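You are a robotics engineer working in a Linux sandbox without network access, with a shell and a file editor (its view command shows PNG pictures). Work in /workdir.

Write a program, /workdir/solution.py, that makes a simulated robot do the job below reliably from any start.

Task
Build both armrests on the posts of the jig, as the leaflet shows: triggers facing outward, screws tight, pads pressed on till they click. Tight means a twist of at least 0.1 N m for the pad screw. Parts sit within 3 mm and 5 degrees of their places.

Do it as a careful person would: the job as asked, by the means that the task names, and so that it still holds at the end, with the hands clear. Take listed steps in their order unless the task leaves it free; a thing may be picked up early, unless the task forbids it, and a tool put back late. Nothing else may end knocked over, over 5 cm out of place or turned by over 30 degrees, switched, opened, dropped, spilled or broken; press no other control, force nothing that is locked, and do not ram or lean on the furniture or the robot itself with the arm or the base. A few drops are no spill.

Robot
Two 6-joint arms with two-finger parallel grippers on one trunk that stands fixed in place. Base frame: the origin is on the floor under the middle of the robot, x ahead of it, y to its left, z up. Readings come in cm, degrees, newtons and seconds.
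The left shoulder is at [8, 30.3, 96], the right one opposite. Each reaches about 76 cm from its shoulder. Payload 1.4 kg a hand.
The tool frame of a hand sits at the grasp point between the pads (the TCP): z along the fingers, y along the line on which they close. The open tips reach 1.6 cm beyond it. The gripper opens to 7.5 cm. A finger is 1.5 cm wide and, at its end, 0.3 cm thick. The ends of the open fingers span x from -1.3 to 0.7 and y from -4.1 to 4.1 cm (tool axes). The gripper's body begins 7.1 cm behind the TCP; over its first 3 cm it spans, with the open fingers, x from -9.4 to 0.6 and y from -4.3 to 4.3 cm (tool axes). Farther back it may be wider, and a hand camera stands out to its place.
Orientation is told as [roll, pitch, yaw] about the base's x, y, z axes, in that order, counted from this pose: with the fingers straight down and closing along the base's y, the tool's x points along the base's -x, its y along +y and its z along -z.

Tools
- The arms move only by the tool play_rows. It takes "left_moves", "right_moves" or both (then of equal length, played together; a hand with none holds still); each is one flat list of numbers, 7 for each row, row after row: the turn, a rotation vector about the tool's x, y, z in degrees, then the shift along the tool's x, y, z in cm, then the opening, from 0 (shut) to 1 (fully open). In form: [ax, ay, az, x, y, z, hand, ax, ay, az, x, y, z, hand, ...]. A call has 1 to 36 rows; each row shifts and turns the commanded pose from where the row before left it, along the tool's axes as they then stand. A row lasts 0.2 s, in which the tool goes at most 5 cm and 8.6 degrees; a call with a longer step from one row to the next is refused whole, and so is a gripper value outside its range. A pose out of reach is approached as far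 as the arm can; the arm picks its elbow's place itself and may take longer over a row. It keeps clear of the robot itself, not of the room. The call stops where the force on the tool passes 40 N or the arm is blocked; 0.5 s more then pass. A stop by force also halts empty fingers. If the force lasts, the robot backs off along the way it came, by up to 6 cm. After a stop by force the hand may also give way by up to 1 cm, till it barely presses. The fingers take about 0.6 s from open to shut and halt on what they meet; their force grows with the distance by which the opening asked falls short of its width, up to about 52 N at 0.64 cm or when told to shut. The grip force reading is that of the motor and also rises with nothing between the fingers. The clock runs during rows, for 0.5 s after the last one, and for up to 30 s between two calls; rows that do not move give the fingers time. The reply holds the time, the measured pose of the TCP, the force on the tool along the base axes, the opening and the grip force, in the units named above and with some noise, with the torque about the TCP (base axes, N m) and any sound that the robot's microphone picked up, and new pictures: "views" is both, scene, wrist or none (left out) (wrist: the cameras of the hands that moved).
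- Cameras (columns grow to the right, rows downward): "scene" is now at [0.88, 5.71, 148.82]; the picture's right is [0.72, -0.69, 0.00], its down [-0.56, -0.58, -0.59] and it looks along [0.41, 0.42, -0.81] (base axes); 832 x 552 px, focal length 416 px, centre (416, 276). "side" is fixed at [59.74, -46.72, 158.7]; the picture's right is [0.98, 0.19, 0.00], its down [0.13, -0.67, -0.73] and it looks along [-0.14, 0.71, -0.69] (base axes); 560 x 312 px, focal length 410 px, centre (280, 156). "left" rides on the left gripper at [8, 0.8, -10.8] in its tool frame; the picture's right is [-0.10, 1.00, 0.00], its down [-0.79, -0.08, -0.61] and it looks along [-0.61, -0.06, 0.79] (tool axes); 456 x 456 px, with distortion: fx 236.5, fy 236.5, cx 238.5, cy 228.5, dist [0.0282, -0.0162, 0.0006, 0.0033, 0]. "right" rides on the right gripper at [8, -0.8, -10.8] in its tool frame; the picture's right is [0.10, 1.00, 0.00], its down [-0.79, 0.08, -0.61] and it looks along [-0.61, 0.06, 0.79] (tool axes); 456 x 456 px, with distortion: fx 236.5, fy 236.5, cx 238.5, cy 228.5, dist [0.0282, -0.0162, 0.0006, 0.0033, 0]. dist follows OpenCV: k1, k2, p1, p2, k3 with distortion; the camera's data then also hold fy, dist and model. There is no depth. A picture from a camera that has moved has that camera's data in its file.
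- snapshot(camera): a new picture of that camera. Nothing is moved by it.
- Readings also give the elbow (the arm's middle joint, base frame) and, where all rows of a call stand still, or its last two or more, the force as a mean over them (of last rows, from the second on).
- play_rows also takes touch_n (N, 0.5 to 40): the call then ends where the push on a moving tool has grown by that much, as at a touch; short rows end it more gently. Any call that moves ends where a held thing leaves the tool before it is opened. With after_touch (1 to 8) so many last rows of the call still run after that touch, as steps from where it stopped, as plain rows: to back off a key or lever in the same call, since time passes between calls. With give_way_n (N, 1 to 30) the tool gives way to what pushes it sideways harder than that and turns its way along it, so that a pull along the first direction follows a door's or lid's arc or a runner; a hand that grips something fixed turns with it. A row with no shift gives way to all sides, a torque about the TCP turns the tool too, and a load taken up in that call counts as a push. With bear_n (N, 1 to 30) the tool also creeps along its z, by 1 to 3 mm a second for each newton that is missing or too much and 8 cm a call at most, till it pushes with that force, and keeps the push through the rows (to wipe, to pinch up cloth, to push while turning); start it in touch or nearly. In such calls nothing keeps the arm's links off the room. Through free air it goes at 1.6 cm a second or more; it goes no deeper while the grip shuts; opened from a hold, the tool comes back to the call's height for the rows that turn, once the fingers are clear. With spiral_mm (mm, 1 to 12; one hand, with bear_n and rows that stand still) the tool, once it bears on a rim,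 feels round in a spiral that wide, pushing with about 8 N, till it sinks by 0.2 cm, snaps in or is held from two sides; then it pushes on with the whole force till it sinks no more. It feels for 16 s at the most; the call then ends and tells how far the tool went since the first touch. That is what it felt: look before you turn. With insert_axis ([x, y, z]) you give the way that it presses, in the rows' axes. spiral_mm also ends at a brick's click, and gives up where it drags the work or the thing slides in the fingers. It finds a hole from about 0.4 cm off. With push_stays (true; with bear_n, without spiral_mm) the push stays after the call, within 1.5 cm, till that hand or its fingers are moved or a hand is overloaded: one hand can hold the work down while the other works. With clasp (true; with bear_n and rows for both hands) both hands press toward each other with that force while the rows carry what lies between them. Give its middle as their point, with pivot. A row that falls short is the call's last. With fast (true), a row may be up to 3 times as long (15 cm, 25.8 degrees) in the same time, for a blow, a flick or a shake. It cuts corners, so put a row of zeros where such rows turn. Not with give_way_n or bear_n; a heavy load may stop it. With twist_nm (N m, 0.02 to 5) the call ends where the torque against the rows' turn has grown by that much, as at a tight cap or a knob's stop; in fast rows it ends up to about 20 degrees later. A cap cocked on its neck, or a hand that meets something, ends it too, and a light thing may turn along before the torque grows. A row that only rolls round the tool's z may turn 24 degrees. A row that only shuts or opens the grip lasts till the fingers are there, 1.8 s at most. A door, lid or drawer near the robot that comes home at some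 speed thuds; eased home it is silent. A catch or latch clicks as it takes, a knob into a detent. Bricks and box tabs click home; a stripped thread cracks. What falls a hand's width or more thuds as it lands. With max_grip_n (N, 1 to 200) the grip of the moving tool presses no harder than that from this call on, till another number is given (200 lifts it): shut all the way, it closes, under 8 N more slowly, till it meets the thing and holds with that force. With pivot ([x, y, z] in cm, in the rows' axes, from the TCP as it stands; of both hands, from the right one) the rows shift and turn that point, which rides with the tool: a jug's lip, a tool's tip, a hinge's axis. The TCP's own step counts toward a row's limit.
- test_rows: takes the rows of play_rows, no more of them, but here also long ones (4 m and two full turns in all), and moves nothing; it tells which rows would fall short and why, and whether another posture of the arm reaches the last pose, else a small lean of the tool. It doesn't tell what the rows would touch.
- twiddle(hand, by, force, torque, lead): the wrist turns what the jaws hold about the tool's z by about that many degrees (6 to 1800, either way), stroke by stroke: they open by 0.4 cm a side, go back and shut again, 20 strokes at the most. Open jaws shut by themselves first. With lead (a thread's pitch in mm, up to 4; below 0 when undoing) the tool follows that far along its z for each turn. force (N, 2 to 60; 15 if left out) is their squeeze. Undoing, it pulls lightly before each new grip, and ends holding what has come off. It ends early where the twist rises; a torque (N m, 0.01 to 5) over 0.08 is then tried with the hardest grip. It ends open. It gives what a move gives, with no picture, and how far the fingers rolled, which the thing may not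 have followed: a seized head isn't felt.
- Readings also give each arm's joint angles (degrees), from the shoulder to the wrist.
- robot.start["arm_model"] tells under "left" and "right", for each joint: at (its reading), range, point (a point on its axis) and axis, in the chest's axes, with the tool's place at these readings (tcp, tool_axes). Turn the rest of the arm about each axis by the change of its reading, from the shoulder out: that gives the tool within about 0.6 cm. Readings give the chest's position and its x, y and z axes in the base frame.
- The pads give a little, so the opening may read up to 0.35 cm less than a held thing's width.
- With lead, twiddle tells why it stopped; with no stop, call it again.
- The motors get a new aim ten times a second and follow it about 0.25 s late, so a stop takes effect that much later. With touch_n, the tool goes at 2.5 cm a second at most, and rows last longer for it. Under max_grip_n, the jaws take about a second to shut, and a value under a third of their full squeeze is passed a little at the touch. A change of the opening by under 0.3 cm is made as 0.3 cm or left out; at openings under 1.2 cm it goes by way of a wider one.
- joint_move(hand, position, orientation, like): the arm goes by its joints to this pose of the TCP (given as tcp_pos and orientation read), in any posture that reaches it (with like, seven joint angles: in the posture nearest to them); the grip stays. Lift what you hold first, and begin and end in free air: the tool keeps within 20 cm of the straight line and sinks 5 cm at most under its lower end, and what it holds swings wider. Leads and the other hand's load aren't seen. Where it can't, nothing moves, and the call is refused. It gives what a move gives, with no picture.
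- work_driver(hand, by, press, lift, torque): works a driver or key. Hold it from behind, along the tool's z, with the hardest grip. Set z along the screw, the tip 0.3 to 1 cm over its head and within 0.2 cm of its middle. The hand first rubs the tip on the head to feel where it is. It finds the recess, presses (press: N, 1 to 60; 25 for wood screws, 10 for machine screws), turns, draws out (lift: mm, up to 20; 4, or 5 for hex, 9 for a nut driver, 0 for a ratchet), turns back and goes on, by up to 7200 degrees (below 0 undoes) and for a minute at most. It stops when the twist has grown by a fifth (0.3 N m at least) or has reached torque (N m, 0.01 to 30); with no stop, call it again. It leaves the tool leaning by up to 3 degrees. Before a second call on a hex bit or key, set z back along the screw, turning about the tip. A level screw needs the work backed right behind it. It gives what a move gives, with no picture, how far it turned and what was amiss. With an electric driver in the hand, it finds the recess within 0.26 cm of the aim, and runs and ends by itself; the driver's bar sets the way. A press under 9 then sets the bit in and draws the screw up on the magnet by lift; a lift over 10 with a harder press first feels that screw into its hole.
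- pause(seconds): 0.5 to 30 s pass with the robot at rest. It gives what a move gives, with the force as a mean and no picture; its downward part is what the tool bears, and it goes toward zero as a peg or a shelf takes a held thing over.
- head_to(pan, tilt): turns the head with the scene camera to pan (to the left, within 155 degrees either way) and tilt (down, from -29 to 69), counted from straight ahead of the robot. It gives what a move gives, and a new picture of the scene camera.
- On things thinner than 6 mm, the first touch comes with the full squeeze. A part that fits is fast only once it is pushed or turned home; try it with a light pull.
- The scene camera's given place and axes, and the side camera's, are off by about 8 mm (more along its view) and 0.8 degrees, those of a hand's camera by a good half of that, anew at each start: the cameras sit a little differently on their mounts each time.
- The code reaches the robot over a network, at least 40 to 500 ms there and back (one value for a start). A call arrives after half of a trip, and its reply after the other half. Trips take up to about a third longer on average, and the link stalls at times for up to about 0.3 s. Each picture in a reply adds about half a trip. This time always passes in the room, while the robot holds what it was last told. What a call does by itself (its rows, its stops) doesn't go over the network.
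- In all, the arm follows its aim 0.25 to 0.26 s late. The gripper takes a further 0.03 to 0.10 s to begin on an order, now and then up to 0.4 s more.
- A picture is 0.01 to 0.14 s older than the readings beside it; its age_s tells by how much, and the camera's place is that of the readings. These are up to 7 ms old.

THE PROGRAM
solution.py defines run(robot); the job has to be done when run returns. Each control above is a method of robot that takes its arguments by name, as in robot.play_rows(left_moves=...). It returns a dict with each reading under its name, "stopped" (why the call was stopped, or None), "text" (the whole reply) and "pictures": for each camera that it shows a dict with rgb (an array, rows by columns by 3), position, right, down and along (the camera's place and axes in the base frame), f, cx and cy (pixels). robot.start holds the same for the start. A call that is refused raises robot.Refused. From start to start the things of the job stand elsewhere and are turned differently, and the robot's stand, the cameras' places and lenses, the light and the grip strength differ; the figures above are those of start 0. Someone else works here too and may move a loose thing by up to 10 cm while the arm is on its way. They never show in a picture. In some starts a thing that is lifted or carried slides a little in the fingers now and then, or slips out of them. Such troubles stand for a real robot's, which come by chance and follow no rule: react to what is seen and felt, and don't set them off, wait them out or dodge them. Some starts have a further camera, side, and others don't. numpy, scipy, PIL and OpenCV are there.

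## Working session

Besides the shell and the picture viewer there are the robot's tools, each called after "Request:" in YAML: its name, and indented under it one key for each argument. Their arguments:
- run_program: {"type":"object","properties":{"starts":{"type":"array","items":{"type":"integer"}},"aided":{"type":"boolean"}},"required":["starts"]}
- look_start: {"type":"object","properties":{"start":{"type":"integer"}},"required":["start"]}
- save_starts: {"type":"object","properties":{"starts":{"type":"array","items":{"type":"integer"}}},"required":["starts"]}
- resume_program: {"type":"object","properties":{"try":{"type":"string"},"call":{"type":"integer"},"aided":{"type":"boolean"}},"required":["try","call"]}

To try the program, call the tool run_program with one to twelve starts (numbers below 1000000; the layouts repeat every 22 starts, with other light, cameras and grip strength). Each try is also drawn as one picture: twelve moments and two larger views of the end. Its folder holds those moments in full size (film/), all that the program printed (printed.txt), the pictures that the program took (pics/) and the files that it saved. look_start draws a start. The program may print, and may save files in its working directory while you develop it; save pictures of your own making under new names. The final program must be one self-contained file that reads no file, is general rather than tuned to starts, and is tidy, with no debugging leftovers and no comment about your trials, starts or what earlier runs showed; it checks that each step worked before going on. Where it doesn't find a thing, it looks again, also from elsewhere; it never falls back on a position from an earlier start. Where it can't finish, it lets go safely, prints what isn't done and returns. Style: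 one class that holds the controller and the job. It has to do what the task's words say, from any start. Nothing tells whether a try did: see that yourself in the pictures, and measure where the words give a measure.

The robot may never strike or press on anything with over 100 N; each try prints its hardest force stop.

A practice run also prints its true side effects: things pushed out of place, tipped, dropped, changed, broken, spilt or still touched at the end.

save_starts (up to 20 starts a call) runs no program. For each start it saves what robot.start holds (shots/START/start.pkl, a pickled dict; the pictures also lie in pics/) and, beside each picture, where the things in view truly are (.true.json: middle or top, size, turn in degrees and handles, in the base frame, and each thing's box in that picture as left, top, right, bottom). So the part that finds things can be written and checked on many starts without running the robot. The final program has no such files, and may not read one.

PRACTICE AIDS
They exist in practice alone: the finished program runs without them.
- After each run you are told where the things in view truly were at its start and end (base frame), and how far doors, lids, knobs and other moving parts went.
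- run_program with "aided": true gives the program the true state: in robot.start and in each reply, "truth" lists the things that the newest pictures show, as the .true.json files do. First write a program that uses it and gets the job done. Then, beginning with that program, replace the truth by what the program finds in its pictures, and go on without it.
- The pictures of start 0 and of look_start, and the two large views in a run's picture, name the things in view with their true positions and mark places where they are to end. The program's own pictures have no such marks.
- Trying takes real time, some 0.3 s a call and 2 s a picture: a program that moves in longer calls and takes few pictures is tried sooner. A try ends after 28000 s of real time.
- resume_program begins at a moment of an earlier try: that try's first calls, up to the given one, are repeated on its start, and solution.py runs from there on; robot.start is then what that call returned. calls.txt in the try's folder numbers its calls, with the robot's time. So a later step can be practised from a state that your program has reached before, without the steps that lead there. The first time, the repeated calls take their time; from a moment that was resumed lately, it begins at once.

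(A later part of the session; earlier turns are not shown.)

Request:
run_program:
  starts: [2,8,20,1,10,19,17]
  aided: true

```text
start 2: the program ran to its end; ended at 256 s after 312 calls; force stops 0; side effects: none; picture: runs/065_start2/film.png
truly, at the start (base frame, cm): arm column middle [44.4, 17.4, 78.2], turned 140.0 degrees; height trigger middle [37.6, -0.9, 74.8], turned -13.0 degrees; trigger spring middle [65.1, 9.5, 74.9], turned -171.0 degrees; pad plate middle [58.0, 16.3, 74.5], turned -92.0 degrees; arm column middle [57.2, -18.1, 78.2], turned -64.0 degrees; height trigger middle [45.4, -21.4, 74.8], turned -50.0 degrees; trigger spring middle [31.7, -7.5, 74.9], turned -93.0 degrees; pad plate middle [38.2, -22.4, 74.5], turned 1.0 degrees; pad screw middle [47.4, -2.2, 74.4], turned 169.0 degrees; pad screw middle [40.1, 7.8, 74.4], turned 124.0 degrees; arm pad middle [49.1, 39.5, 75.4], turned -34.0 degrees; pad screw middle [36.7, -12.5, 74.4], turned 52.0 degrees; pad screw middle [57.4, -25.0, 74.4], turned -178.0 degrees; arm pad middle [49.4, -39.5, 75.4], turned -98.0 degrees; edge strip middle [54.1, -49.0, 74.4], turned -90.0 degrees; back slat middle [55.6, -54.0, 75.4], turned 0.0 degrees
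truly, at the end (base frame, cm): arm column middle [44.4, 17.4, 78.2], turned 140.0 degrees; height trigger middle [37.6, -0.9, 74.8], turned -13.0 degrees; pad plate middle [58.0, 16.3, 74.5], turned -92.0 degrees; arm column middle [57.2, -18.1, 78.2], turned -64.0 degrees; height trigger middle [45.4, -21.4, 74.8], turned -50.0 degrees; trigger spring middle [31.7, -7.5, 74.9], turned -93.0 degrees; pad plate middle [38.2, -22.4, 74.5], turned 1.0 degrees; pad screw middle [47.4, -2.2, 74.4], turned 169.0 degrees; pad screw middle [40.1, 7.8, 74.4], turned 124.0 degrees; arm pad middle [49.1, 39.5, 75.4], turned -34.0 degrees; pad screw middle [57.4, -25.0, 74.4], turned -178.0 degrees; arm pad middle [49.4, -39.5, 75.4], turned -98.0 degrees; electric cross screwdriver middle [70.0, -18.7, 89.9], turned -90.0 degrees; leaflet middle [82.3, 14.5, 87.3], turned -98.0 degrees; way bar (green end pushed in: it drives in; red: o middle [69.5, -18.7, 84.8], slid to 0.5 (shut -0.5, open 0.5)
truly, parts that move: electric cross screwdriver shaft turns from 0 (shut) to 360 (open) degrees: 0 at the start, 0 to 0 on the way, 0 at the end; way bar (green end pushed in: it drives in; red: o slides from -5 (shut) to 5 (open) mm: 5 at the start, 5 to 5 on the way, 5 at the end

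start 8: the program ran to its end; ended at 2741 s after 909 calls; force stops 0; side effects: none; picture: runs/065_start8/film.png
truly, at the start (base frame, cm): arm column middle [61.5, 14.3, 78.2], turned -82.0 degrees; height trigger middle [39.0, 17.0, 74.8], turned -23.0 degrees; trigger spring middle [47.3, -1.0, 74.9], turned 13.0 degrees; pad plate middle [57.9, 21.9, 74.5], turned -87.0 degrees; arm column middle [42.2, -23.2, 78.2], turned -10.0 degrees; height trigger middle [28.2, -13.4, 74.8], turned 84.0 degrees; trigger spring middle [30.5, -20.9, 74.9], turned -39.0 degrees; pad plate middle [55.9, -25.6, 74.5], turned -97.0 degrees; pad screw middle [46.1, 16.1, 74.4], turned 157.0 degrees; pad screw middle [53.8, 15.6, 74.4], turned 154.0 degrees; arm pad middle [38.0, 29.9, 75.4], turned -58.0 degrees; pad screw middle [35.7, 9.9, 74.4], turned 95.0 degrees; pad screw middle [31.1, -3.3, 74.4], turned 87.0 degrees; arm pad middle [48.5, -41.8, 75.4], turned -92.0 degrees
truly, at the end (base frame, cm): arm column middle [61.5, 14.3, 78.2], turned -82.0 degrees; height trigger middle [39.2, 17.5, 74.8], turned -43.0 degrees; trigger spring middle [47.3, -1.0, 74.9], turned 13.0 degrees; pad plate middle [57.9, 21.9, 74.5], turned -87.0 degrees; arm column middle [42.2, -23.2, 78.2], turned -10.0 degrees; height trigger middle [28.2, -13.4, 74.8], turned 84.0 degrees; trigger spring middle [30.5, -20.9, 74.9], turned -39.0 degrees; pad plate middle [55.9, -25.6, 74.5], turned -97.0 degrees; pad screw middle [36.8, 17.5, 74.4], turned -103.0 degrees; pad screw middle [53.8, 15.6, 74.4], turned 154.0 degrees; arm pad middle [38.0, 29.9, 75.4], turned -58.0 degrees; pad screw middle [35.7, 1.0, 74.4], turned 45.0 degrees; arm pad middle [48.5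, -41.8, 75.4], turned -92.0 degrees; electric cross screwdriver middle [70.0, -18.7, 89.9], turned -90.0 degrees; cross screwdriver middle [70.0, -27.2, 84.1], turned -90.0 degrees
truly, parts that move: way bar (green end pushed in: it drives in; red: o slides from -5 (shut) to 5 (open) mm: 5 at the start, 5 to 5 on the way, 5 at the end; electric cross screwdriver shaft turns from 0 (shut) to 360 (open) degrees: 0 at the start, 0 to 0 on the way, 0 at the end

start 20: the program ran to its end; ended at 2608 s after 899 calls; force stops 0; side effects: ar screw0 is still touched; ar screw1 is still touched; picture: runs/065_start20/film.png
truly, at the start (base frame, cm): arm column middle [58.1, 15.9, 78.2], turned 70.0 degrees; height trigger middle [46.6, 5.9, 74.8], turned -129.0 degrees; trigger spring middle [35.9, -17.0, 74.9], turned 69.0 degrees; pad plate middle [38.2, 17.0, 74.5], turned -21.0 degrees; arm column middle [34.9, -24.5, 78.2], turned 6.0 degrees; height trigger middle [37.2, 3.9, 74.8], turned 120.0 degrees; trigger spring middle [27.1, -22.5, 74.9], turned 118.0 degrees; pad plate middle [53.8, -27.9, 74.5], turned -62.0 degrees; pad screw middle [42.1, -24.4, 74.4], turned 158.0 degrees; pad screw middle [24.1, -29.8, 74.4], turned 137.0 degrees; arm pad middle [47.1, 39.8, 75.4], turned -120.0 degrees; pad screw middle [42.4, -20.6, 74.4], turned 77.0 degrees; pad screw middle [23.1, -22.0, 74.4], turned 115.0 degrees; arm pad middle [44.6, -44.1, 75.4], turned -113.0 degrees; short gas lift middle [36.6, 66.5, 84.1], turned -90.0 degrees; cross screwdriver middle [55.5, 65.2, 84.1], turned -90.0 degrees
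truly, at the end (base frame, cm): arm column middle [58.1, 15.9, 78.2], turned 70.0 degrees; height trigger middle [46.6, 5.9, 74.8], turned -129.0 degrees; trigger spring middle [35.9, -17.0, 74.9], turned 69.0 degrees; pad plate middle [38.2, 17.0, 74.5], turned -21.0 degrees; arm column middle [34.9, -24.5, 78.2], turned 6.0 degrees; height trigger middle [37.2, 3.9, 74.8], turned 120.0 degrees; trigger spring middle [27.1, -22.5, 74.9], turned 118.0 degrees; pad plate middle [53.8, -27.9, 74.5], turned -62.0 degrees; pad screw middle [-15.2, 66.2, 105.7], turned -65.0 degrees; pad screw middle [-15.2, 66.8, 105.5], turned -61.0 degrees; arm pad middle [47.1, 39.8, 75.4], turned -120.0 degrees; pad screw middle [49.0, 14.4, 74.4], turned -54.0 degrees; arm pad middle [44.6, -44.1, 75.4], turned -113.0 degrees
truly, parts that move: way bar (green end pushed in: it drives in; red: o slides from -5 (shut) to 5 (open) mm: 5 at the start, 5 to 5 on the way, 5 at the end; electric cross screwdriver shaft turns from 0 (shut) to 360 (open) degrees: 0 at the start, 0 to 0 on the way, 0 at the end

start 1: the program ran to its end; ended at 2806 s after 976 calls; force stops 1, the hardest at 40 N; side effects: none; picture: runs/065_start1/film.png
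truly, at the start (base frame, cm): arm column middle [64.3, 12.9, 78.2], turned -157.0 degrees; height trigger middle [50.9, 15.8, 74.8], turned 174.0 degrees; trigger spring middle [35.8, -6.5, 74.9], turned 57.0 degrees; pad plate middle [44.5, 26.0, 74.5], turned -63.0 degrees; arm column middle [32.7, -29.2, 78.2], turned 54.0 degrees; height trigger middle [35.0, 5.6, 74.8], turned 13.0 degrees; trigger spring middle [47.3, -16.8, 74.9], turned -21.0 degrees; pad plate middle [53.0, -24.6, 74.5], turned 108.0 degrees; pad screw middle [64.0, -23.2, 74.4], turned 13.0 degrees; pad screw middle [37.7, -15.6, 74.4], turned -73.0 degrees; arm pad middle [58.5, 40.8, 75.4], turned 92.0 degrees; pad screw middle [43.5, 13.0, 74.4], turned 89.0 degrees; pad screw middle [49.9, 11.4, 74.4], turned 55.0 degrees; arm pad middle [45.2, -41.6, 75.4], turned 79.0 degrees; electric cross screwdriver middle [70.0, -18.8, 89.9], turned -90.0 degrees; cross screwdriver middle [70.0, -27.3, 84.1], turned -90.0 degrees
truly, at the end (base frame, cm): arm column middle [64.3, 12.9, 78.2], turned -157.0 degrees; height trigger middle [50.9, 15.8, 74.8], turned 174.0 degrees; trigger spring middle [35.8, -6.5, 74.9], turned 57.0 degrees; pad plate middle [44.5, 26.0, 74.5], turned -63.0 degrees; arm column middle [32.7, -29.2, 78.2], turned 54.0 degrees; height trigger middle [35.0, 5.6, 74.8], turned 13.0 degrees; trigger spring middle [47.3, -16.8, 74.9], turned -21.0 degrees; pad plate middle [53.0, -24.6, 74.5], turned 108.0 degrees; pad screw middle [64.0, -23.2, 74.4], turned 13.0 degrees; pad screw middle [34.7, -7.8, 74.4], turned 164.0 degrees; arm pad middle [58.5, 40.8, 75.4], turned 92.0 degrees; pad screw middle [32.2, 14.2, 74.4], turned 129.0 degrees; pad screw middle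 [48.5, 21.2, 74.4], turned 111.0 degrees; arm pad middle [45.2, -41.6, 75.4], turned 79.0 degrees
truly, parts that move: way bar (green end pushed in: it drives in; red: o slides from -5 (shut) to 5 (open) mm: 5 at the start, 5 to 5 on the way, 5 at the end; electric cross screwdriver shaft turns from 0 (shut) to 360 (open) degrees: 0 at the start, 0 to 0 on the way, 0 at the end

start 10: the program ran to its end; ended at 2614 s after 968 calls; force stops 0; side effects: none; picture: runs/065_start10/film.png
truly, at the start (base frame, cm): arm column middle [43.3, 15.0, 78.2], turned -94.0 degrees; height trigger middle [24.2, 10.8, 74.8], turned 37.0 degrees; trigger spring middle [35.0, -10.2, 74.9], turned 34.0 degrees; pad plate middle [62.8, 21.9, 74.5], turned 91.0 degrees; arm column middle [66.1, -0.9, 78.2], turned 141.0 degrees; height trigger middle [35.3, -31.5, 74.8], turned -153.0 degrees; trigger spring middle [52.1, -28.6, 74.9], turned -121.0 degrees; pad plate middle [52.8, -19.8, 74.5], turned -96.0 degrees; pad screw middle [68.7, 8.6, 74.4], turned 41.0 degrees; pad screw middle [53.8, 17.3, 74.4], turned 104.0 degrees; arm pad middle [57.2, 38.6, 75.4], turned 39.0 degrees; pad screw middle [44.2, 24.4, 74.4], turned 46.0 degrees; pad screw middle [48.5, -13.7, 74.4], turned -100.0 degrees; arm pad middle [48.2, -39.3, 75.4], turned -83.0 degrees; short gas lift middle [36.6, 71.5, 84.1], turned -90.0 degrees; edge strip middle [54.1, -49.0, 74.4], turned -90.0 degrees
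truly, at the end (base frame, cm): arm column middle [43.3, 15.0, 78.2], turned -94.0 degrees; height trigger middle [24.2, 10.8, 74.8], turned 37.0 degrees; trigger spring middle [35.0, -10.2, 74.9], turned 34.0 degrees; pad plate middle [62.8, 21.9, 74.5], turned 91.0 degrees; arm column middle [66.1, -0.9, 78.2], turned 141.0 degrees; height trigger middle [35.3, -31.5, 74.8], turned -153.0 degrees; trigger spring middle [52.1, -28.6, 74.9], turned -121.0 degrees; pad plate middle [52.8, -19.8, 74.5], turned -96.0 degrees; pad screw middle [27.8, -14.9, 74.4], turned 91.0 degrees; arm pad middle [57.2, 38.6, 75.4], turned 39.0 degrees; pad screw middle [28.0, 0.8, 74.4], turned 157.0 degrees; pad screw middle [36.2, -25.5, 74.4], turned 93.0 degrees; arm pad middle [48.2, -39.3, 75.4], turned -83.0 degrees
truly, parts that move: way bar (green end pushed in: it drives in; red: o slides from -5 (shut) to 5 (open) mm: 5 at the start, 5 to 5 on the way, 5 at the end; electric cross screwdriver shaft turns from 0 (shut) to 360 (open) degrees: 0 at the start, 0 to 0 on the way, 0 at the end

start 19: the program ran to its end; ended at 2769 s after 925 calls; force stops 1, the hardest at 40 N; side effects: none; picture: runs/065_start19/film.png
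truly, at the start (base frame, cm): arm column middle [49.5, 39.4, 78.2], turned -4.0 degrees; height trigger middle [34.6, 22.5, 74.8], turned 14.0 degrees; trigger spring middle [48.1, -6.7, 74.9], turned 94.0 degrees; pad plate middle [61.2, 22.3, 74.5], turned -94.0 degrees; arm column middle [66.5, 2.7, 78.2], turned -164.0 degrees; height trigger middle [33.0, -0.1, 74.8], turned 43.0 degrees; trigger spring middle [53.7, -45.3, 74.9], turned 122.0 degrees; pad plate middle [48.3, -27.9, 74.5], turned -95.0 degrees; pad screw middle [42.8, 7.9, 74.4], turned 46.0 degrees; pad screw middle [57.1, -20.2, 74.4], turned -56.0 degrees; arm pad middle [64.6, 39.9, 75.4], turned 11.0 degrees; pad screw middle [36.8, -14.0, 74.4], turned -141.0 degrees; pad screw middle [38.6, 18.4, 74.4], turned 140.0 degrees; arm pad middle [49.7, -36.8, 75.4], turned 90.0 degrees; electric cross screwdriver middle [70.0, -18.8, 89.9], turned -90.0 degrees; cross screwdriver middle [70.0, -27.3, 84.1], turned -90.0 degrees
truly, at the end (base frame, cm): arm column middle [49.5, 39.4, 78.2], turned -4.0 degrees; height trigger middle [34.7, 22.7, 74.8], turned 12.0 degrees; trigger spring middle [48.1, -6.7, 74.9], turned 94.0 degrees; pad plate middle [61.2, 22.3, 74.5], turned -94.0 degrees; arm column middle [66.5, 2.7, 78.2], turned -164.0 degrees; height trigger middle [33.0, -0.1, 74.8], turned 43.0 degrees; trigger spring middle [53.7, -45.3, 74.9], turned 122.0 degrees; pad plate middle [48.3, -27.9, 74.5], turned -95.0 degrees; arm pad middle [64.6, 39.9, 75.4], turned 11.0 degrees; pad screw middle [27.6, -7.0, 74.4], turned 96.0 degrees; arm pad middle [49.7, -36.8, 75.4], turned 90.0 degrees; way bar (green end pushed in: it drives in; red: o middle [69.5, -18.8, 84.8],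 slid to 0.5 (shut -0.5, open 0.5)
truly, parts that move: electric cross screwdriver shaft turns from 0 (shut) to 360 (open) degrees: 0 at the start, 0 to 0 on the way, 0 at the end; way bar (green end pushed in: it drives in; red: o slides from -5 (shut) to 5 (open) mm: 5 at the start, 5 to 5 on the way, 5 at the end

start 17: the program ran to its end; ended at 2486 s after 897 calls; force stops 1, the hardest at 40 N; side effects: none; picture: runs/065_start17/film.png
truly, at the start (base frame, cm): arm column middle [58.3, 18.5, 78.2], turned 112.0 degrees; height trigger middle [36.2, 6.9, 74.8], turned -20.0 degrees; pad plate middle [36.8, 24.5, 74.5], turned -93.0 degrees; arm column middle [59.5, -18.9, 78.2], turned -171.0 degrees; height trigger middle [34.2, -30.4, 74.8], turned -33.0 degrees; trigger spring middle [44.5, -35.6, 74.9], turned 90.0 degrees; pad plate middle [56.1, -33.2, 74.5], turned -64.0 degrees; pad screw middle [41.4, 23.1, 75.1], turned 52.0 degrees; pad screw middle [38.6, -1.1, 74.4], turned -107.0 degrees; arm pad middle [47.4, 39.5, 75.4], turned -152.0 degrees; pad screw middle [43.0, -28.9, 74.4], turned -89.0 degrees; pad screw middle [47.5, 11.9, 74.4], turned 122.0 degrees; arm pad middle [37.9, -17.3, 75.4], turned 114.0 degrees; edge strip middle [54.1, -49.0, 74.4], turned -90.0 degrees; back slat middle [55.6, -54.0, 75.4], turned 0.0 degrees; back slat middle [55.6, -59.0, 75.4], turned 0.0 degrees
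truly, at the end (base frame, cm): arm column middle [58.3, 18.5, 78.2], turned 112.0 degrees; height trigger middle [36.1, 6.9, 74.8], turned -21.0 degrees; pad plate middle [36.8, 24.5, 74.5], turned -93.0 degrees; arm column middle [59.5, -18.9, 78.2], turned -171.0 degrees; height trigger middle [34.2, -30.4, 74.8], turned -33.0 degrees; trigger spring middle [44.5, -35.6, 74.9], turned 90.0 degrees; pad plate middle [56.1, -33.2, 74.5], turned -64.0 degrees; pad screw middle [36.5, 1.3, 74.4], turned 5.0 degrees; arm pad middle [47.4, 39.5, 75.4], turned -152.0 degrees; pad screw middle [43.0, -28.9, 74.4], turned -89.0 degrees; pad screw middle [27.5, 4.4, 74.4], turned -13.0 degrees; arm pad middle [37.9, -17.3, 75.4], turned 114.0 degrees; electric cross screwdriver middle [70.0, -18.8, 89.9], turned -90.0 degrees; cross screwdriver middle [70.0, -27.3, 84.1], turned -90.0 degrees
truly, parts that move: way bar (green end pushed in: it drives in; red: o slides from -5 (shut) to 5 (open) mm: 5 at the start, 5 to 5 on the way, 5 at the end; electric cross screwdriver shaft turns from 0 (shut) to 360 (open) degrees: 0 at the start, 0 to 0 on the way, 0 at the end
```

```bash
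cd /workdir; for s in 8 20 1 10 19 17; do f=runs/065_start$s/notes.txt; echo "== $s ok $(grep -c XOK $f) fail $(grep -c XFAIL $f) other $(grep -c ' XT ' $f) $(grep -c FAILED $f)"; grep XOK $f | awk '{printf "%s/%s:%s ",$3,$4,$5}'; echo; grep XFAIL $f | sed 's/the screw is //; s/not in the fingers/lost/; s/np.float64//g; s/XFAIL//' | cut -c1-100; done; cat > t6.py <<'E'
import pickle,re,collections
O=pickle.load(open('runs/065_start2/trunk.pkl','rb'))
for o in O[:3]: print(o[3].round(1),o[4][:500])
E
python3 t6.py
```

```text
== 8 ok 46 fail 12 other 0 0
90/35:1.77 118/-15:1.80 108/-15:1.83 80/5:1.86 72/5:1.83 80/20:1.83 62/35:1.02 108/20:1.86 108/5:1.86 108/5:1.83 62/5:1.80 118/20:0.96 62/5:0.96 90/35:1.74 108/20:0.37 72/35:1.83 80/5:1.86 62/20:1.83 90/5:1.86 80/20:1.86 90/5:1.80 80/5:1.86 100/35:1.86 72/35:1.86 100/20:1.86 90/35:1.77 62/20:0.31 108/20:1.86 72/35:1.83 80/5:1.83 100/35:1.80 118/5:1.83 72/5:0.40 108/5:1.86 90/20:0.37 100/35:1.83 118/35:0.99 72/5:1.86 80/35:0.34 80/20:1.83 100/35:1.80 90/-15:1.86 80/5:1.83 62/20:0.37 72/5:1.86 90/20:1.83 
201  62 35 lost [35.7, 1.0, 74.4] [(0.8), (0.8)]
244  72 35 lost [36.0, -1.0, 74.4] [(2.0), (2.0)]
287  108 -15 lost [35.6, -3.0, 74.4] [(21.8), (0.1), (21.8), (0.1)]
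321  118 20 lost [35.7, -3.0, 74.4] [(26.0), (0.2), (0.2)]
395  100 35 lost [35.3, 0.8, 74.4] [(1.0), (1.0)]
467  72 35 lost [27.8, -3.1, 74.4] [(0.8), (0.8)]
563  108 35 lost [35.7, 1.2, 74.4] [(0.1), (0.1)]
610  62 35 lost [35.7, -6.9, 74.4] [(2.2), (2.2)]
651  100 35 lost [35.6, 1.2, 74.4] [(1.2), (1.2)]
660  62 20 lost [35.1, -9.0, 74.4] [(0.2), (30.9), (0.2)]
804  118 5 lost [35.8, 1.0, 74.4] [(1.2), (23.2), (1.2)]
835  62 35 lost [35.5, 0.9, 74.4] [(16.7), (16.7)]
== 20 ok 40 fail 6 other 0 0
90/35:1.79 118/-15:1.82 108/-15:1.87 80/5:1.87 72/5:1.85 80/20:1.82 62/35:0.96 108/5:1.87 108/5:1.87 62/5:1.85 118/20:1.87 72/35:1.85 62/5:1.82 90/35:1.82 108/-15:1.87 118/20:0.99 72/35:1.87 80/5:1.85 62/20:0.39 90/5:1.82 80/20:1.85 90/5:1.87 80/5:1.85 100/35:1.85 72/35:1.85 100/20:1.82 90/35:1.79 62/20:1.04 108/20:1.87 108/35:0.36 100/35:1.82 118/35:1.01 72/5:1.85 80/20:1.85 118/5:1.82 100/35:1.82 118/5:1.82 118/20:0.99 72/20:1.87 108/-15:1.69 
228  62 35 lost [27.7, 15.9, 74.4] [(5.9), (5.9)]
352  108 20 lost [28.1, -7.7, 74.4] [(3.2), (18.1), (3.2)]
453  100 35 lost [27.4, -8.9, 74.4] [(1.8), (1.8)]
635  72 35 lost [27.9, -6.5, 74.4] [(1.3), (1.3)]
649  62 35 lost [47.6, 15.9, 74.4] [(2.1), (2.1)]
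858  118 5 lost [27.5, -8.2, 74.4] [(24.2), (24.2), (23.9)]
== 1 ok 51 fail 2 other 0 0
90/35:1.76 118/-15:0.98 108/-15:1.79 80/5:1.79 72/5:1.80 80/20:1.79 108/20:1.78 108/5:1.79 108/5:1.79 62/35:0.30 62/5:1.77 118/20:1.74 62/5:1.78 108/-15:1.80 108/20:1.80 118/20:1.76 72/35:0.30 80/5:1.79 62/20:0.97 90/5:1.78 100/35:1.73 90/5:1.78 80/5:1.80 100/35:1.79 72/35:1.78 72/35:1.79 100/20:1.78 90/35:1.74 62/20:0.97 108/20:1.79 108/35:0.98 80/5:1.80 100/35:1.78 118/5:0.98 100/35:1.74 62/20:0.92 72/5:0.35 108/5:1.80 90/20:1.77 100/35:1.79 72/5:1.79 80/20:1.79 118/5:0.35 100/35:1.76 118/5:0.35 118/20:0.96 72/20:1.79 108/-15:1.79 118/5:1.76 62/35:0.96 62/20:0.98 
438  80 20 the left hand is held up [31.3, -10.8, 74.4] [(35.0), (35.0)]
770  118 35 lost [31.8, -11.0, 74.4] [(4.3), (4.3)]
== 10 ok 51 fail 6 other 0 0
62/35:0.34 108/5:1.84 108/5:1.82 62/5:1.82 108/20:0.42 72/35:0.32 80/5:1.82 90/5:1.79 100/35:1.78 80/20:1.74 90/5:1.82 80/5:1.82 100/35:1.79 72/35:0.34 100/20:1.81 90/35:1.76 62/20:1.81 108/20:1.86 108/35:0.34 80/5:1.82 62/35:1.02 100/35:1.73 118/5:0.37 100/35:1.79 62/20:1.81 72/5:1.82 108/5:1.82 90/20:1.78 100/35:1.78 72/5:1.82 80/35:1.79 80/20:1.82 118/5:1.79 100/35:1.78 118/5:1.79 118/20:0.34 72/20:1.82 118/5:1.82 90/-15:1.79 80/5:1.82 72/5:1.02 90/20:1.76 72/5:1.84 100/5:0.38 100/5:1.82 62/20:0.34 100/5:1.84 118/5:1.79 72/35:1.82 90/-15:0.32 108/-15:1.86 
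76  108 20 lost [36.7, -23.4, 74.4] [(0.7), (0.7)]
121  62 35 lost [27.8, -7.0, 74.4] [(1.4), (1.4)]
399  72 35 lost [27.9, -9.7, 74.4] [(3.0), (3.0)]
582  118 35 lost [35.8, -3.0, 74.4] [(2.8), (2.8)]
725  108 -15 lost [27.6, -6.8, 74.4] [(0.2), (0.2)]
784  62 20 lost [27.9, -6.9, 74.4] [(0.4), (43.6), (0.4)]
== 19 ok 44 fail 6 other 0 0
90/35:1.71 118/-15:0.99 108/-15:1.75 80/5:1.79 72/5:1.79 80/20:1.79 108/20:1.79 108/5:1.79 62/5:0.34 108/-15:1.82 72/35:1.79 80/5:1.75 80/20:1.79 72/35:1.79 72/35:1.79 100/20:0.30 90/35:1.75 62/20:0.95 62/35:0.30 100/35:1.75 118/5:0.34 100/35:1.75 62/20:0.95 72/5:0.91 108/5:1.79 90/20:1.79 100/35:1.75 72/5:1.79 118/5:1.79 100/35:1.75 118/5:1.79 72/20:1.79 108/-15:1.79 118/5:1.75 90/-15:1.75 80/5:1.79 62/20:1.79 72/5:1.79 90/20:1.75 72/5:1.79 100/5:1.79 100/5:1.79 62/20:0.30 100/5:1.79 
202  62 35 lost [27.7, -7.0, 74.4] [(3.1), (3.1)]
263  118 20 lost [27.8, -7.3, 74.4] [(4.0), (4.0)]
275  90 35 lost [27.5, 9.2, 74.4] [(3.9), (3.9)]
332  62 20 lost [28.0, -7.3, 74.4] [(2.6), (2.6)]
606  118 35 lost [35.7, 17.0, 74.4] [(4.0), (4.0)]
641  80 20 lost [27.8, -6.9, 74.4] [(3.2), (3.2)]
== 17 ok 37 fail 1 other 0 0
90/35:0.32 118/-15:1.03 108/-15:0.35 80/5:0.35 72/5:0.35 80/20:0.35 108/20:0.30 62/35:0.30 62/5:0.35 118/20:0.35 72/35:0.35 62/5:0.35 90/35:0.35 108/-15:0.32 108/20:0.35 118/20:0.32 72/35:0.30 80/5:0.32 62/20:0.35 90/5:0.35 100/35:0.32 80/20:0.35 90/5:0.35 80/5:0.35 100/35:0.35 72/35:0.35 72/35:0.32 100/20:0.35 90/35:0.32 62/20:0.35 108/20:0.32 108/35:0.32 72/35:0.32 80/5:0.35 62/35:0.32 100/35:0.32 118/5:0.30 
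227  62 35 lost [35.7, 0.2, 74.4] [(0.9), (0.9)]
[ 7.7  7.2  6.7  6.2  5.7  5.2  4.7  4.2  3.7  3.2  2.7  2.2  1.7  1.2
  0.7  0.2 -0.3 -0.8 -1.3 -1.8 -2.3 -2.8 -3.3] right hand would fall short: row 19, 20, 21, 22, 23, 24 (row 19: the arm would meet the robot's body; short by 0.5 cm and 0.0 degrees; no clear posture reaches the last pose from here)
[ 6.5  6.   5.5  5.   4.5  4.   3.5  3.   2.5  2.   1.5  1.   0.5  0.
 -0.5 -1.  -1.5 -2.  -2.5 -3.  -3.5] right hand would fall short: row 17, 18, 19, 20, 21, 22 (row 17: the arm would meet the robot's body; short by 0.5 cm and 0.0 degrees; no clear posture reaches the last pose from here; it does with the tool turned by [-9.0, 21.0, 19.0] degrees about the base axes)
[ 7.1  6.6  6.1  5.6  5.1  4.6  4.1  3.6  3.1  2.6  2.1  1.6  1.1  0.6
  0.1 -0.4 -0.9 -1.4 -1.9 -2.4 -2.9 -3.4] right hand would fall short: row 18, 19, 20, 21, 22, 23 (row 18: the arm would meet the robot's body; short by 0.7 cm and 0.0 degrees; no clear posture reaches the last pose from here)
```

```bash
cd /workdir; cat > t6.py <<'E'
import pickle,re,collections,numpy as np
O=pickle.load(open('runs/065_start2/trunk.pkl','rb'))
R=collections.defaultdict(list)
for name,op,P,g,t in O:
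    m=re.search(r'row (\d+): (.*?); short by ([\d.]+)',t)
    if not m: R[name,op].append(g[-1]-.01);continue
    k=int(m.group(1))-2
    if k<1: print(t[:150]);continue
    R[name,op].append(g[k]+float(m.group(3)) if 'body' in m.group(2) else np.nan)
for k,v in R.items(): print(k,np.nanpercentile(v,[0,5,10,25,50,75,90,95,100]).round(1),np.isnan(v).sum())
E
python3 t6.py | head -20; for s in 1 19 17; do grep -B4 -A2 '!! stopped' runs/065_start$s/notes.txt | grep -v "stopped None" | cut -c1-170 | head -12; echo; done; grep -B7 "held up" runs/065_start1/notes.txt | cut -c1-150
```

```text
right hand would fall short: row 1, 2, 19, 20, 21, 22, 23 (row 1: joint 4 at its end (1 is at the shoulder); short by 3.1 cm and 11.0 degrees; no clea
left hand would fall short: row 1, 2 (row 1: joint 4 at its end (1 is at the shoulder); short by 2.4 cm and 4.0 degrees; another posture of the arm re
left hand would fall short: row 1 (row 1: joint 4 at its end (1 is at the shoulder); short by 1.3 cm and 1.0 degrees; another posture of the arm reach
left hand would fall short: row 1 (row 1: joint 4 at its end (1 is at the shoulder); short by 1.1 cm and 4.0 degrees; another posture of the arm reach
left hand would fall short: row 1 (row 1: joint 4 at its end (1 is at the shoulder); short by 0.9 cm and 2.0 degrees; another posture of the arm reach
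('right', 7.5) [-3.5 -3.4 -3.3 -2.4 -1.  -0.5 -0.2 -0.1  0.8] 0
('right', 2) [-3.5 -3.3 -3.2 -3.  -2.4 -2.  -1.6 -1.  -0.4] 0
('left', 7.5) [-3.5 -3.4 -3.1 -2.3 -1.  -0.2  0.   0.1  0.9] 0
('left', 2) [-3.5 -3.4 -3.2 -2.8 -2.2 -1.9 -1.1 -0.9 -0.2] 0
478   settle [0.16 0.17 -0.02 0.22 0.27 -0.00] [45 27 136 -18 89 -1.63]
479   settle [0.19 0.13 -0.02 0.06 0.15 0.08] [45 27 136 -18 89 -1.44]
480   settle [0.17 0.13 -0.03 0.10 0.21 -0.01] [45 27 136 -18 89 -1.56]
481   settle [0.17 0.11 -0.02 0.04 0.18 0.08] [45 27 136 -18 89 -1.45]
483 !! stopped stopped in row 1 (right hand): the force on the tool passed its limit at 40 N (the readings are from after the stop); the commanded pose is now the measure
483 gripped [-0.13 -0.04 0.12 -0.19 0.14 0.10] 1.79 27.90
486   settle [0.21 0.19 0.11 0.11 -0.22 -0.23] [58 45 100 0.20 89 -1.12]
--
762 pre-grasp [0.91 0.92] [-0.25 -0.33 0.00] [0.02 0.00 0.04 -0.00 0.00 -0.01]
764   settle [0.09 -0.29 -0.44 -0.23 -0.09 -0.14] [55 43 102 2.45 75 -21]
765   settle [0.04 -0.03 -0.13 0.15 -0.17 0.18] [55 44 102 1.65 75 -21]
766   settle [-0.02 0.05 -0.12 0.65 0.16 0.06] [55 44 103 0.56 75 -21]

65 stock [21 -29] []
67 stock [39 8.92] [('tri', 33, 0, 0.77), ('scr', 38, 18, 0.62), ('scr', 42, 8, 0.55)]
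68 stock [69 41] [('pad', 65, 40, 0.68)]
70 stock [57 -47] []
72 !! stopped stopped (right hand): the force on the tool passed its limit at 40 N (the readings are from after the stop); the commanded pose is now the measured one []
73 stock [65 -1.16] []
76 stock [76 -6.46] []
--
514   settle [0.10 0.14 -0.13 0.42 -0.38 0.13] [45 25 127 30 70 -94]
515   settle [-0.19 -0.16 -0.07 -0.18 0.23 0.01] [45 25 127 29 70 -94]
516   settle [0.11 0.04 -0.09 0.15 -0.44 -0.30] [45 25 127 30 70 -95]
517   settle [0.05 0.08 -0.05 0.30 -0.30 -0.02] [45 25 127 29 70 -94]

755 stock [35 0.87] [('tri', 35, 7, 0.75), ('scr', 35, 1, 0.69), ('scr', 27, 4, 0.67)]
756 pre-grasp [0.90 0.90] [0.15 -0.05 0.00] [0.01 -0.00 0.00 -0.01 0.00 0.00]
758   settle [0.22 -0.35 -0.37 -0.14 -0.35 -0.44] [43 37 107 17 95 17]
759   settle [0.04 -0.05 0.03 0.15 -0.40 0.10] [43 38 107 16 95 16]
760 !! stopped stopped in row 1 (left hand): the force on the tool passed its limit at 40 N (the readings are from after the stop); the commanded pose is now the measured
760 gripped [-0.08 -0.04 -0.00 -0.33 -0.29 0.01] 0.43 0.00
763   settle [0.16 -0.15 -0.29 0.31 0.17 0.12] [43 37 108 15 89 -0.64]

430   settle [0.15 -0.33 -0.17 -0.87 -0.08 0.09] [57 51 84 27 86 -9.19]
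431   settle [0.15 -0.30 -0.13 -0.73 -0.07 -0.04] [57 51 84 26 86 -9.05]
432   settle [0.19 -0.26 -0.11 -0.50 -0.12 0.02] [57 50 84 26 86 -9.05]
433   settle [0.18 -0.26 -0.13 -0.28 0.03 0.02] [57 50 85 26 86 -9.05]
434   settle [0.18 -0.25 -0.11 0.12 0.28 0.03] [57 50 86 25 86 -9.05]
435   settle [0.18 -0.25 -0.16 0.21 0.32 -0.03] [57 50 86 25 86 -8.99]
436   settle [-0.66 1.17 -0.54 3.55 2.21 0.00] [57 50 85 21 86 -8.90]
438 XFAIL 80 20 the left hand is held up [31.3, -10.8, 74.4] [np.float64(35.0), np.float64(35.0)]
```

```bash
cd /workdir; wc -l src/*.py; cat mk.py; cat solution.py; cat dev.json; cat full.py; cat devb.py
```

```text
   212 src/a_geo.py
   158 src/b1_shapes.py
    89 src/b2_models.py
   273 src/b3_vision.py
   155 src/b4_detect.py
   357 src/c_motion.py
   324 src/d_look.py
    95 src/e_plan.py
   502 src/f_job.py
   162 src/g_main.py
  2327 total
"""Builds final.py from src/, without the development notes."""
import ast,glob,re
src=''.join(open(f).read() for f in sorted(glob.glob('/workdir/src/*.py')))
tree=ast.parse(src);lines=src.split('\n');drop=set()
for n in ast.walk(tree):
    if isinstance(n,ast.Expr) and isinstance(n.value,ast.Call) and isinstance(n.value.func,ast.Attribute) and n.value.func.attr in('note','checkpoint'):
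        drop|=set(range(n.lineno-1,n.end_lineno))
body='\n'.join(l for k,l in enumerate(lines) if k not in drop).rstrip('\n')
head='''"""Builds both armrests on the posts of the jig.

The head camera finds the jig and the parts, and pictures of the jig calibrate the arms and their cameras. One hand
brings each part to its seat while the cameras of both hands watch it. The electric driver tightens the screws till its
clutch clicks, and the pads are pressed on till they snap home.
"""
'''
out=head+body+'\n\n\ndef run(robot):\n    ArmrestBuilder(robot).run()\n'
compile(out,'final.py','exec');open('/workdir/final.py','w').write(out);print(len(out.split('\n')),'lines')
import sys;sys.path.insert(0,'/workdir')
from x17 import run
{"real":4500,"troubles":7}
from devb import *
import json
def run(robot):
    state=None
    if robot.start['time_s']>1:
        state=json.load(open('/workdir/resume.json'))
        if isinstance(state,list): state=min(state,key=lambda f:abs(pickle.load(open(f,'rb')).get('when',0)-robot.start['time_s']))
    D=Dev(robot,state)
    try: D.build();D.note('DONE' if not D.to_do() else 'GAVEUP')
    except Halt: D.note('HALTED')
    except Exception: D.note('FAILED',traceback.format_exc()[-700:])
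    finally: D.save()
import pickle,sys,glob,os,traceback,time
SRC=''.join(open(f).read() for f in sorted(glob.glob('/workdir/src/*.py')))
open('/tmp/SRC.py','w').write(SRC)
exec(compile(SRC,'/tmp/SRC.py','exec'))
np.set_printoptions(precision=2,suppress=True,linewidth=220)
KIND={'arm column':'column','height trigger':'trigger','trigger spring':'spring','pad plate':'plate','pad screw':'screw','arm pad':'pad','electric cross screwdriver':'driver'}
def overlay(view,items,others=None,box=None,sc=2,gam=.75):
    rgb=np.clip(view.rgb,0,255)
    if box is None: box=(0,0,rgb.shape[1],rgb.shape[0])
    x0,y0,x1,y1=box
    im=cv2.warpAffine(rgb,np.array([[sc,0,-x0*sc],[0,sc,-y0*sc]],float),(int((x1-x0)*sc),int((y1-y0)*sc)),flags=cv2.INTER_CUBIC)
    im=(255*(np.clip(im[...,::-1],0,255)/255.)**gam).astype(np.uint8).copy()
    for it in items:
        p,n,uv,_=outline_points(view,it,items if others is None else others)
        for u,nn in zip((uv-[x0,y0])*sc,n): cv2.circle(im,tuple(int(x) for x in np.round(u*16)),10,(255,255,0),-1,cv2.LINE_AA,4)
    return im
def around(view,p,half): 
    u=project(view,np.array(p,float));return (u[0]-half,u[1]-half,u[0]+half,u[1]+half)
def fmt(a):
    if isinstance(a,np.ndarray): return '['+' '.join('%.2f'%x if abs(x)<10 else '%.0f'%x for x in a.ravel())+']'
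    return '%.2f'%a if isinstance(a,(float,np.floating)) else str(a)
import json
class Halt(Exception): pass
class R0: start={}
class Dev(ArmrestBuilder):
    troubles=0
    def __init__(s,robot,state=None):
        s.log=[('start',{},dict(robot.start),{})];s.marks=[];s.out=open('notes.txt','w',buffering=1);s.t0=time.time()
        if state is None: s.n=0;super().__init__(robot)
        else: vars(s).update(pickle.load(open(state,'rb')));s.sounds=[];s.robot=robot;s.reply=robot.start;s.log*=s.n+1;[vars(a).setdefault('lens',make_view(pickle.load(open('/workdir/shots/14/start.pkl','rb'))['pictures'][a.name],None,[])) for a in s.arms.values()];[vars(a).setdefault('friction',np.ones(6)) for a in s.arms.values()];[vars(p).setdefault('driven',{}) for p in s.posts];vars(s).setdefault('last_seen',np.zeros(3))
    def checkpoint(s,tag):
        if s.counted and not os.path.exists('state_inventory.pkl') and tag!='inventory': s.checkpoint('inventory')
        if not os.path.exists('state_setup.pkl') and tag!='setup': s.checkpoint('setup')
        s.when=s.reply['time_s'];s.truths(tag)
        pickle.dump({k:v for k,v in vars(s).items() if k not in('robot','log','marks','out','t0','reply','troubles')},open('state_%s.pkl'%tag,'wb'));s.note('CHECKPOINT',tag,'t=%.0f real=%.0f'%(s.reply['time_s'],time.time()-s.t0))
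    def note(s,*a,pictures=()):
        print(s.n,*map(fmt,a),file=s.out);s.troubles+=a[0]=='TROUBLE'
        for k,(v,items) in enumerate(pictures):
            it=[i for i in items if i.kind not in('jig','finger')][-1] if any(i.kind not in('jig','finger') for i in items) else items[0]
            c=apply(world(it),PARTS[it.kind].marks[0] if it.kind in PARTS else [0,0,0]);half=dict(pad=170,plate=130,column=130,driver=90,trigger=70).get(it.kind,48)
            cv2.imwrite('o%03d_%s_%d.jpg'%(s.n,a[0].split()[0],k),overlay(v,items,box=around(v,c,half),sc=230/half,gam=.7),[1,92])
    def call(s,control,**k):
        if s.robot is not R0:
            lim=json.load(open('/workdir/dev.json'))
            if time.time()-s.t0>lim['real'] or s.troubles>lim['troubles']: raise Halt('dev limit')
        d=super().call(control,**k);s.n+=1
        s.log.append((control,k,dict(d),{h:dict(q=s.joints(a),aim=a.aim.copy(),read=a.read.copy(),slack=a.slack.copy(),width=a.width,mount=a.mount,held=a.held and a.held.kind,grip=a.grip,base=a.base,offset=a.offset) for h,a in s.arms.items()}))
        if d.get('truth') and d.get('pictures'): s.seen_truth={(t['name'],tuple(t['centre'])):t for t in d['truth'] if t['name'] in KIND}
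        extra=[l for l in d['text'].split('\n') if 'sound' in l.lower() or 'click' in l.lower() or 'heard' in l.lower()]
        if d.get('stopped') or extra: s.note('!! stopped',d.get('stopped'),extra)
        return d
    def play(s,arm,aims,**k):
        d=super().play(arm,aims,**k);s.log[-1][3][arm.name]['aim']=arm.aim.copy();return d
    def truths(s,tag):
        T=[t for t in getattr(s,'seen_truth',{}).values()]
        s.note('  truth',' '.join('%s(%.1f %.1f %.1f y%s t%s)'%(KIND[t['name']][:3],*t['centre'],t.get('yaw') and int(t['yaw']),t.get('tilt')) for t in T if t['centre'][2]>79.5 and KIND[t['name']]!='driver' or t.get('tilt',0)>4 and KIND[t['name']]!='screw'))
    def mark(s,*tag): s.marks.append((len(s.log)-1,*tag))
    def save(s): pickle.dump(s.log,open('log.pkl','wb'));s.note('END t=%.0f real=%.0f cpu=%.0f'%(s.reply['time_s'],time.time()-s.t0,time.process_time()))
    def tell(s,kind,near,cam='scene'):
        d=s.call('snapshot',camera=cam)
        T=[t for t in d.get('truth',[]) if KIND.get(t['name'])==kind and norm(np.array(t['centre'][:2])-near[:2])<9]
        s.note('TRUTH',kind,[(t['centre'],t.get('yaw'),t.get('tilt'),{k:v for k,v in t.items() if k not in('name','centre','size','yaw','tilt','foot_top_z')}) for t in T]);return T
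```

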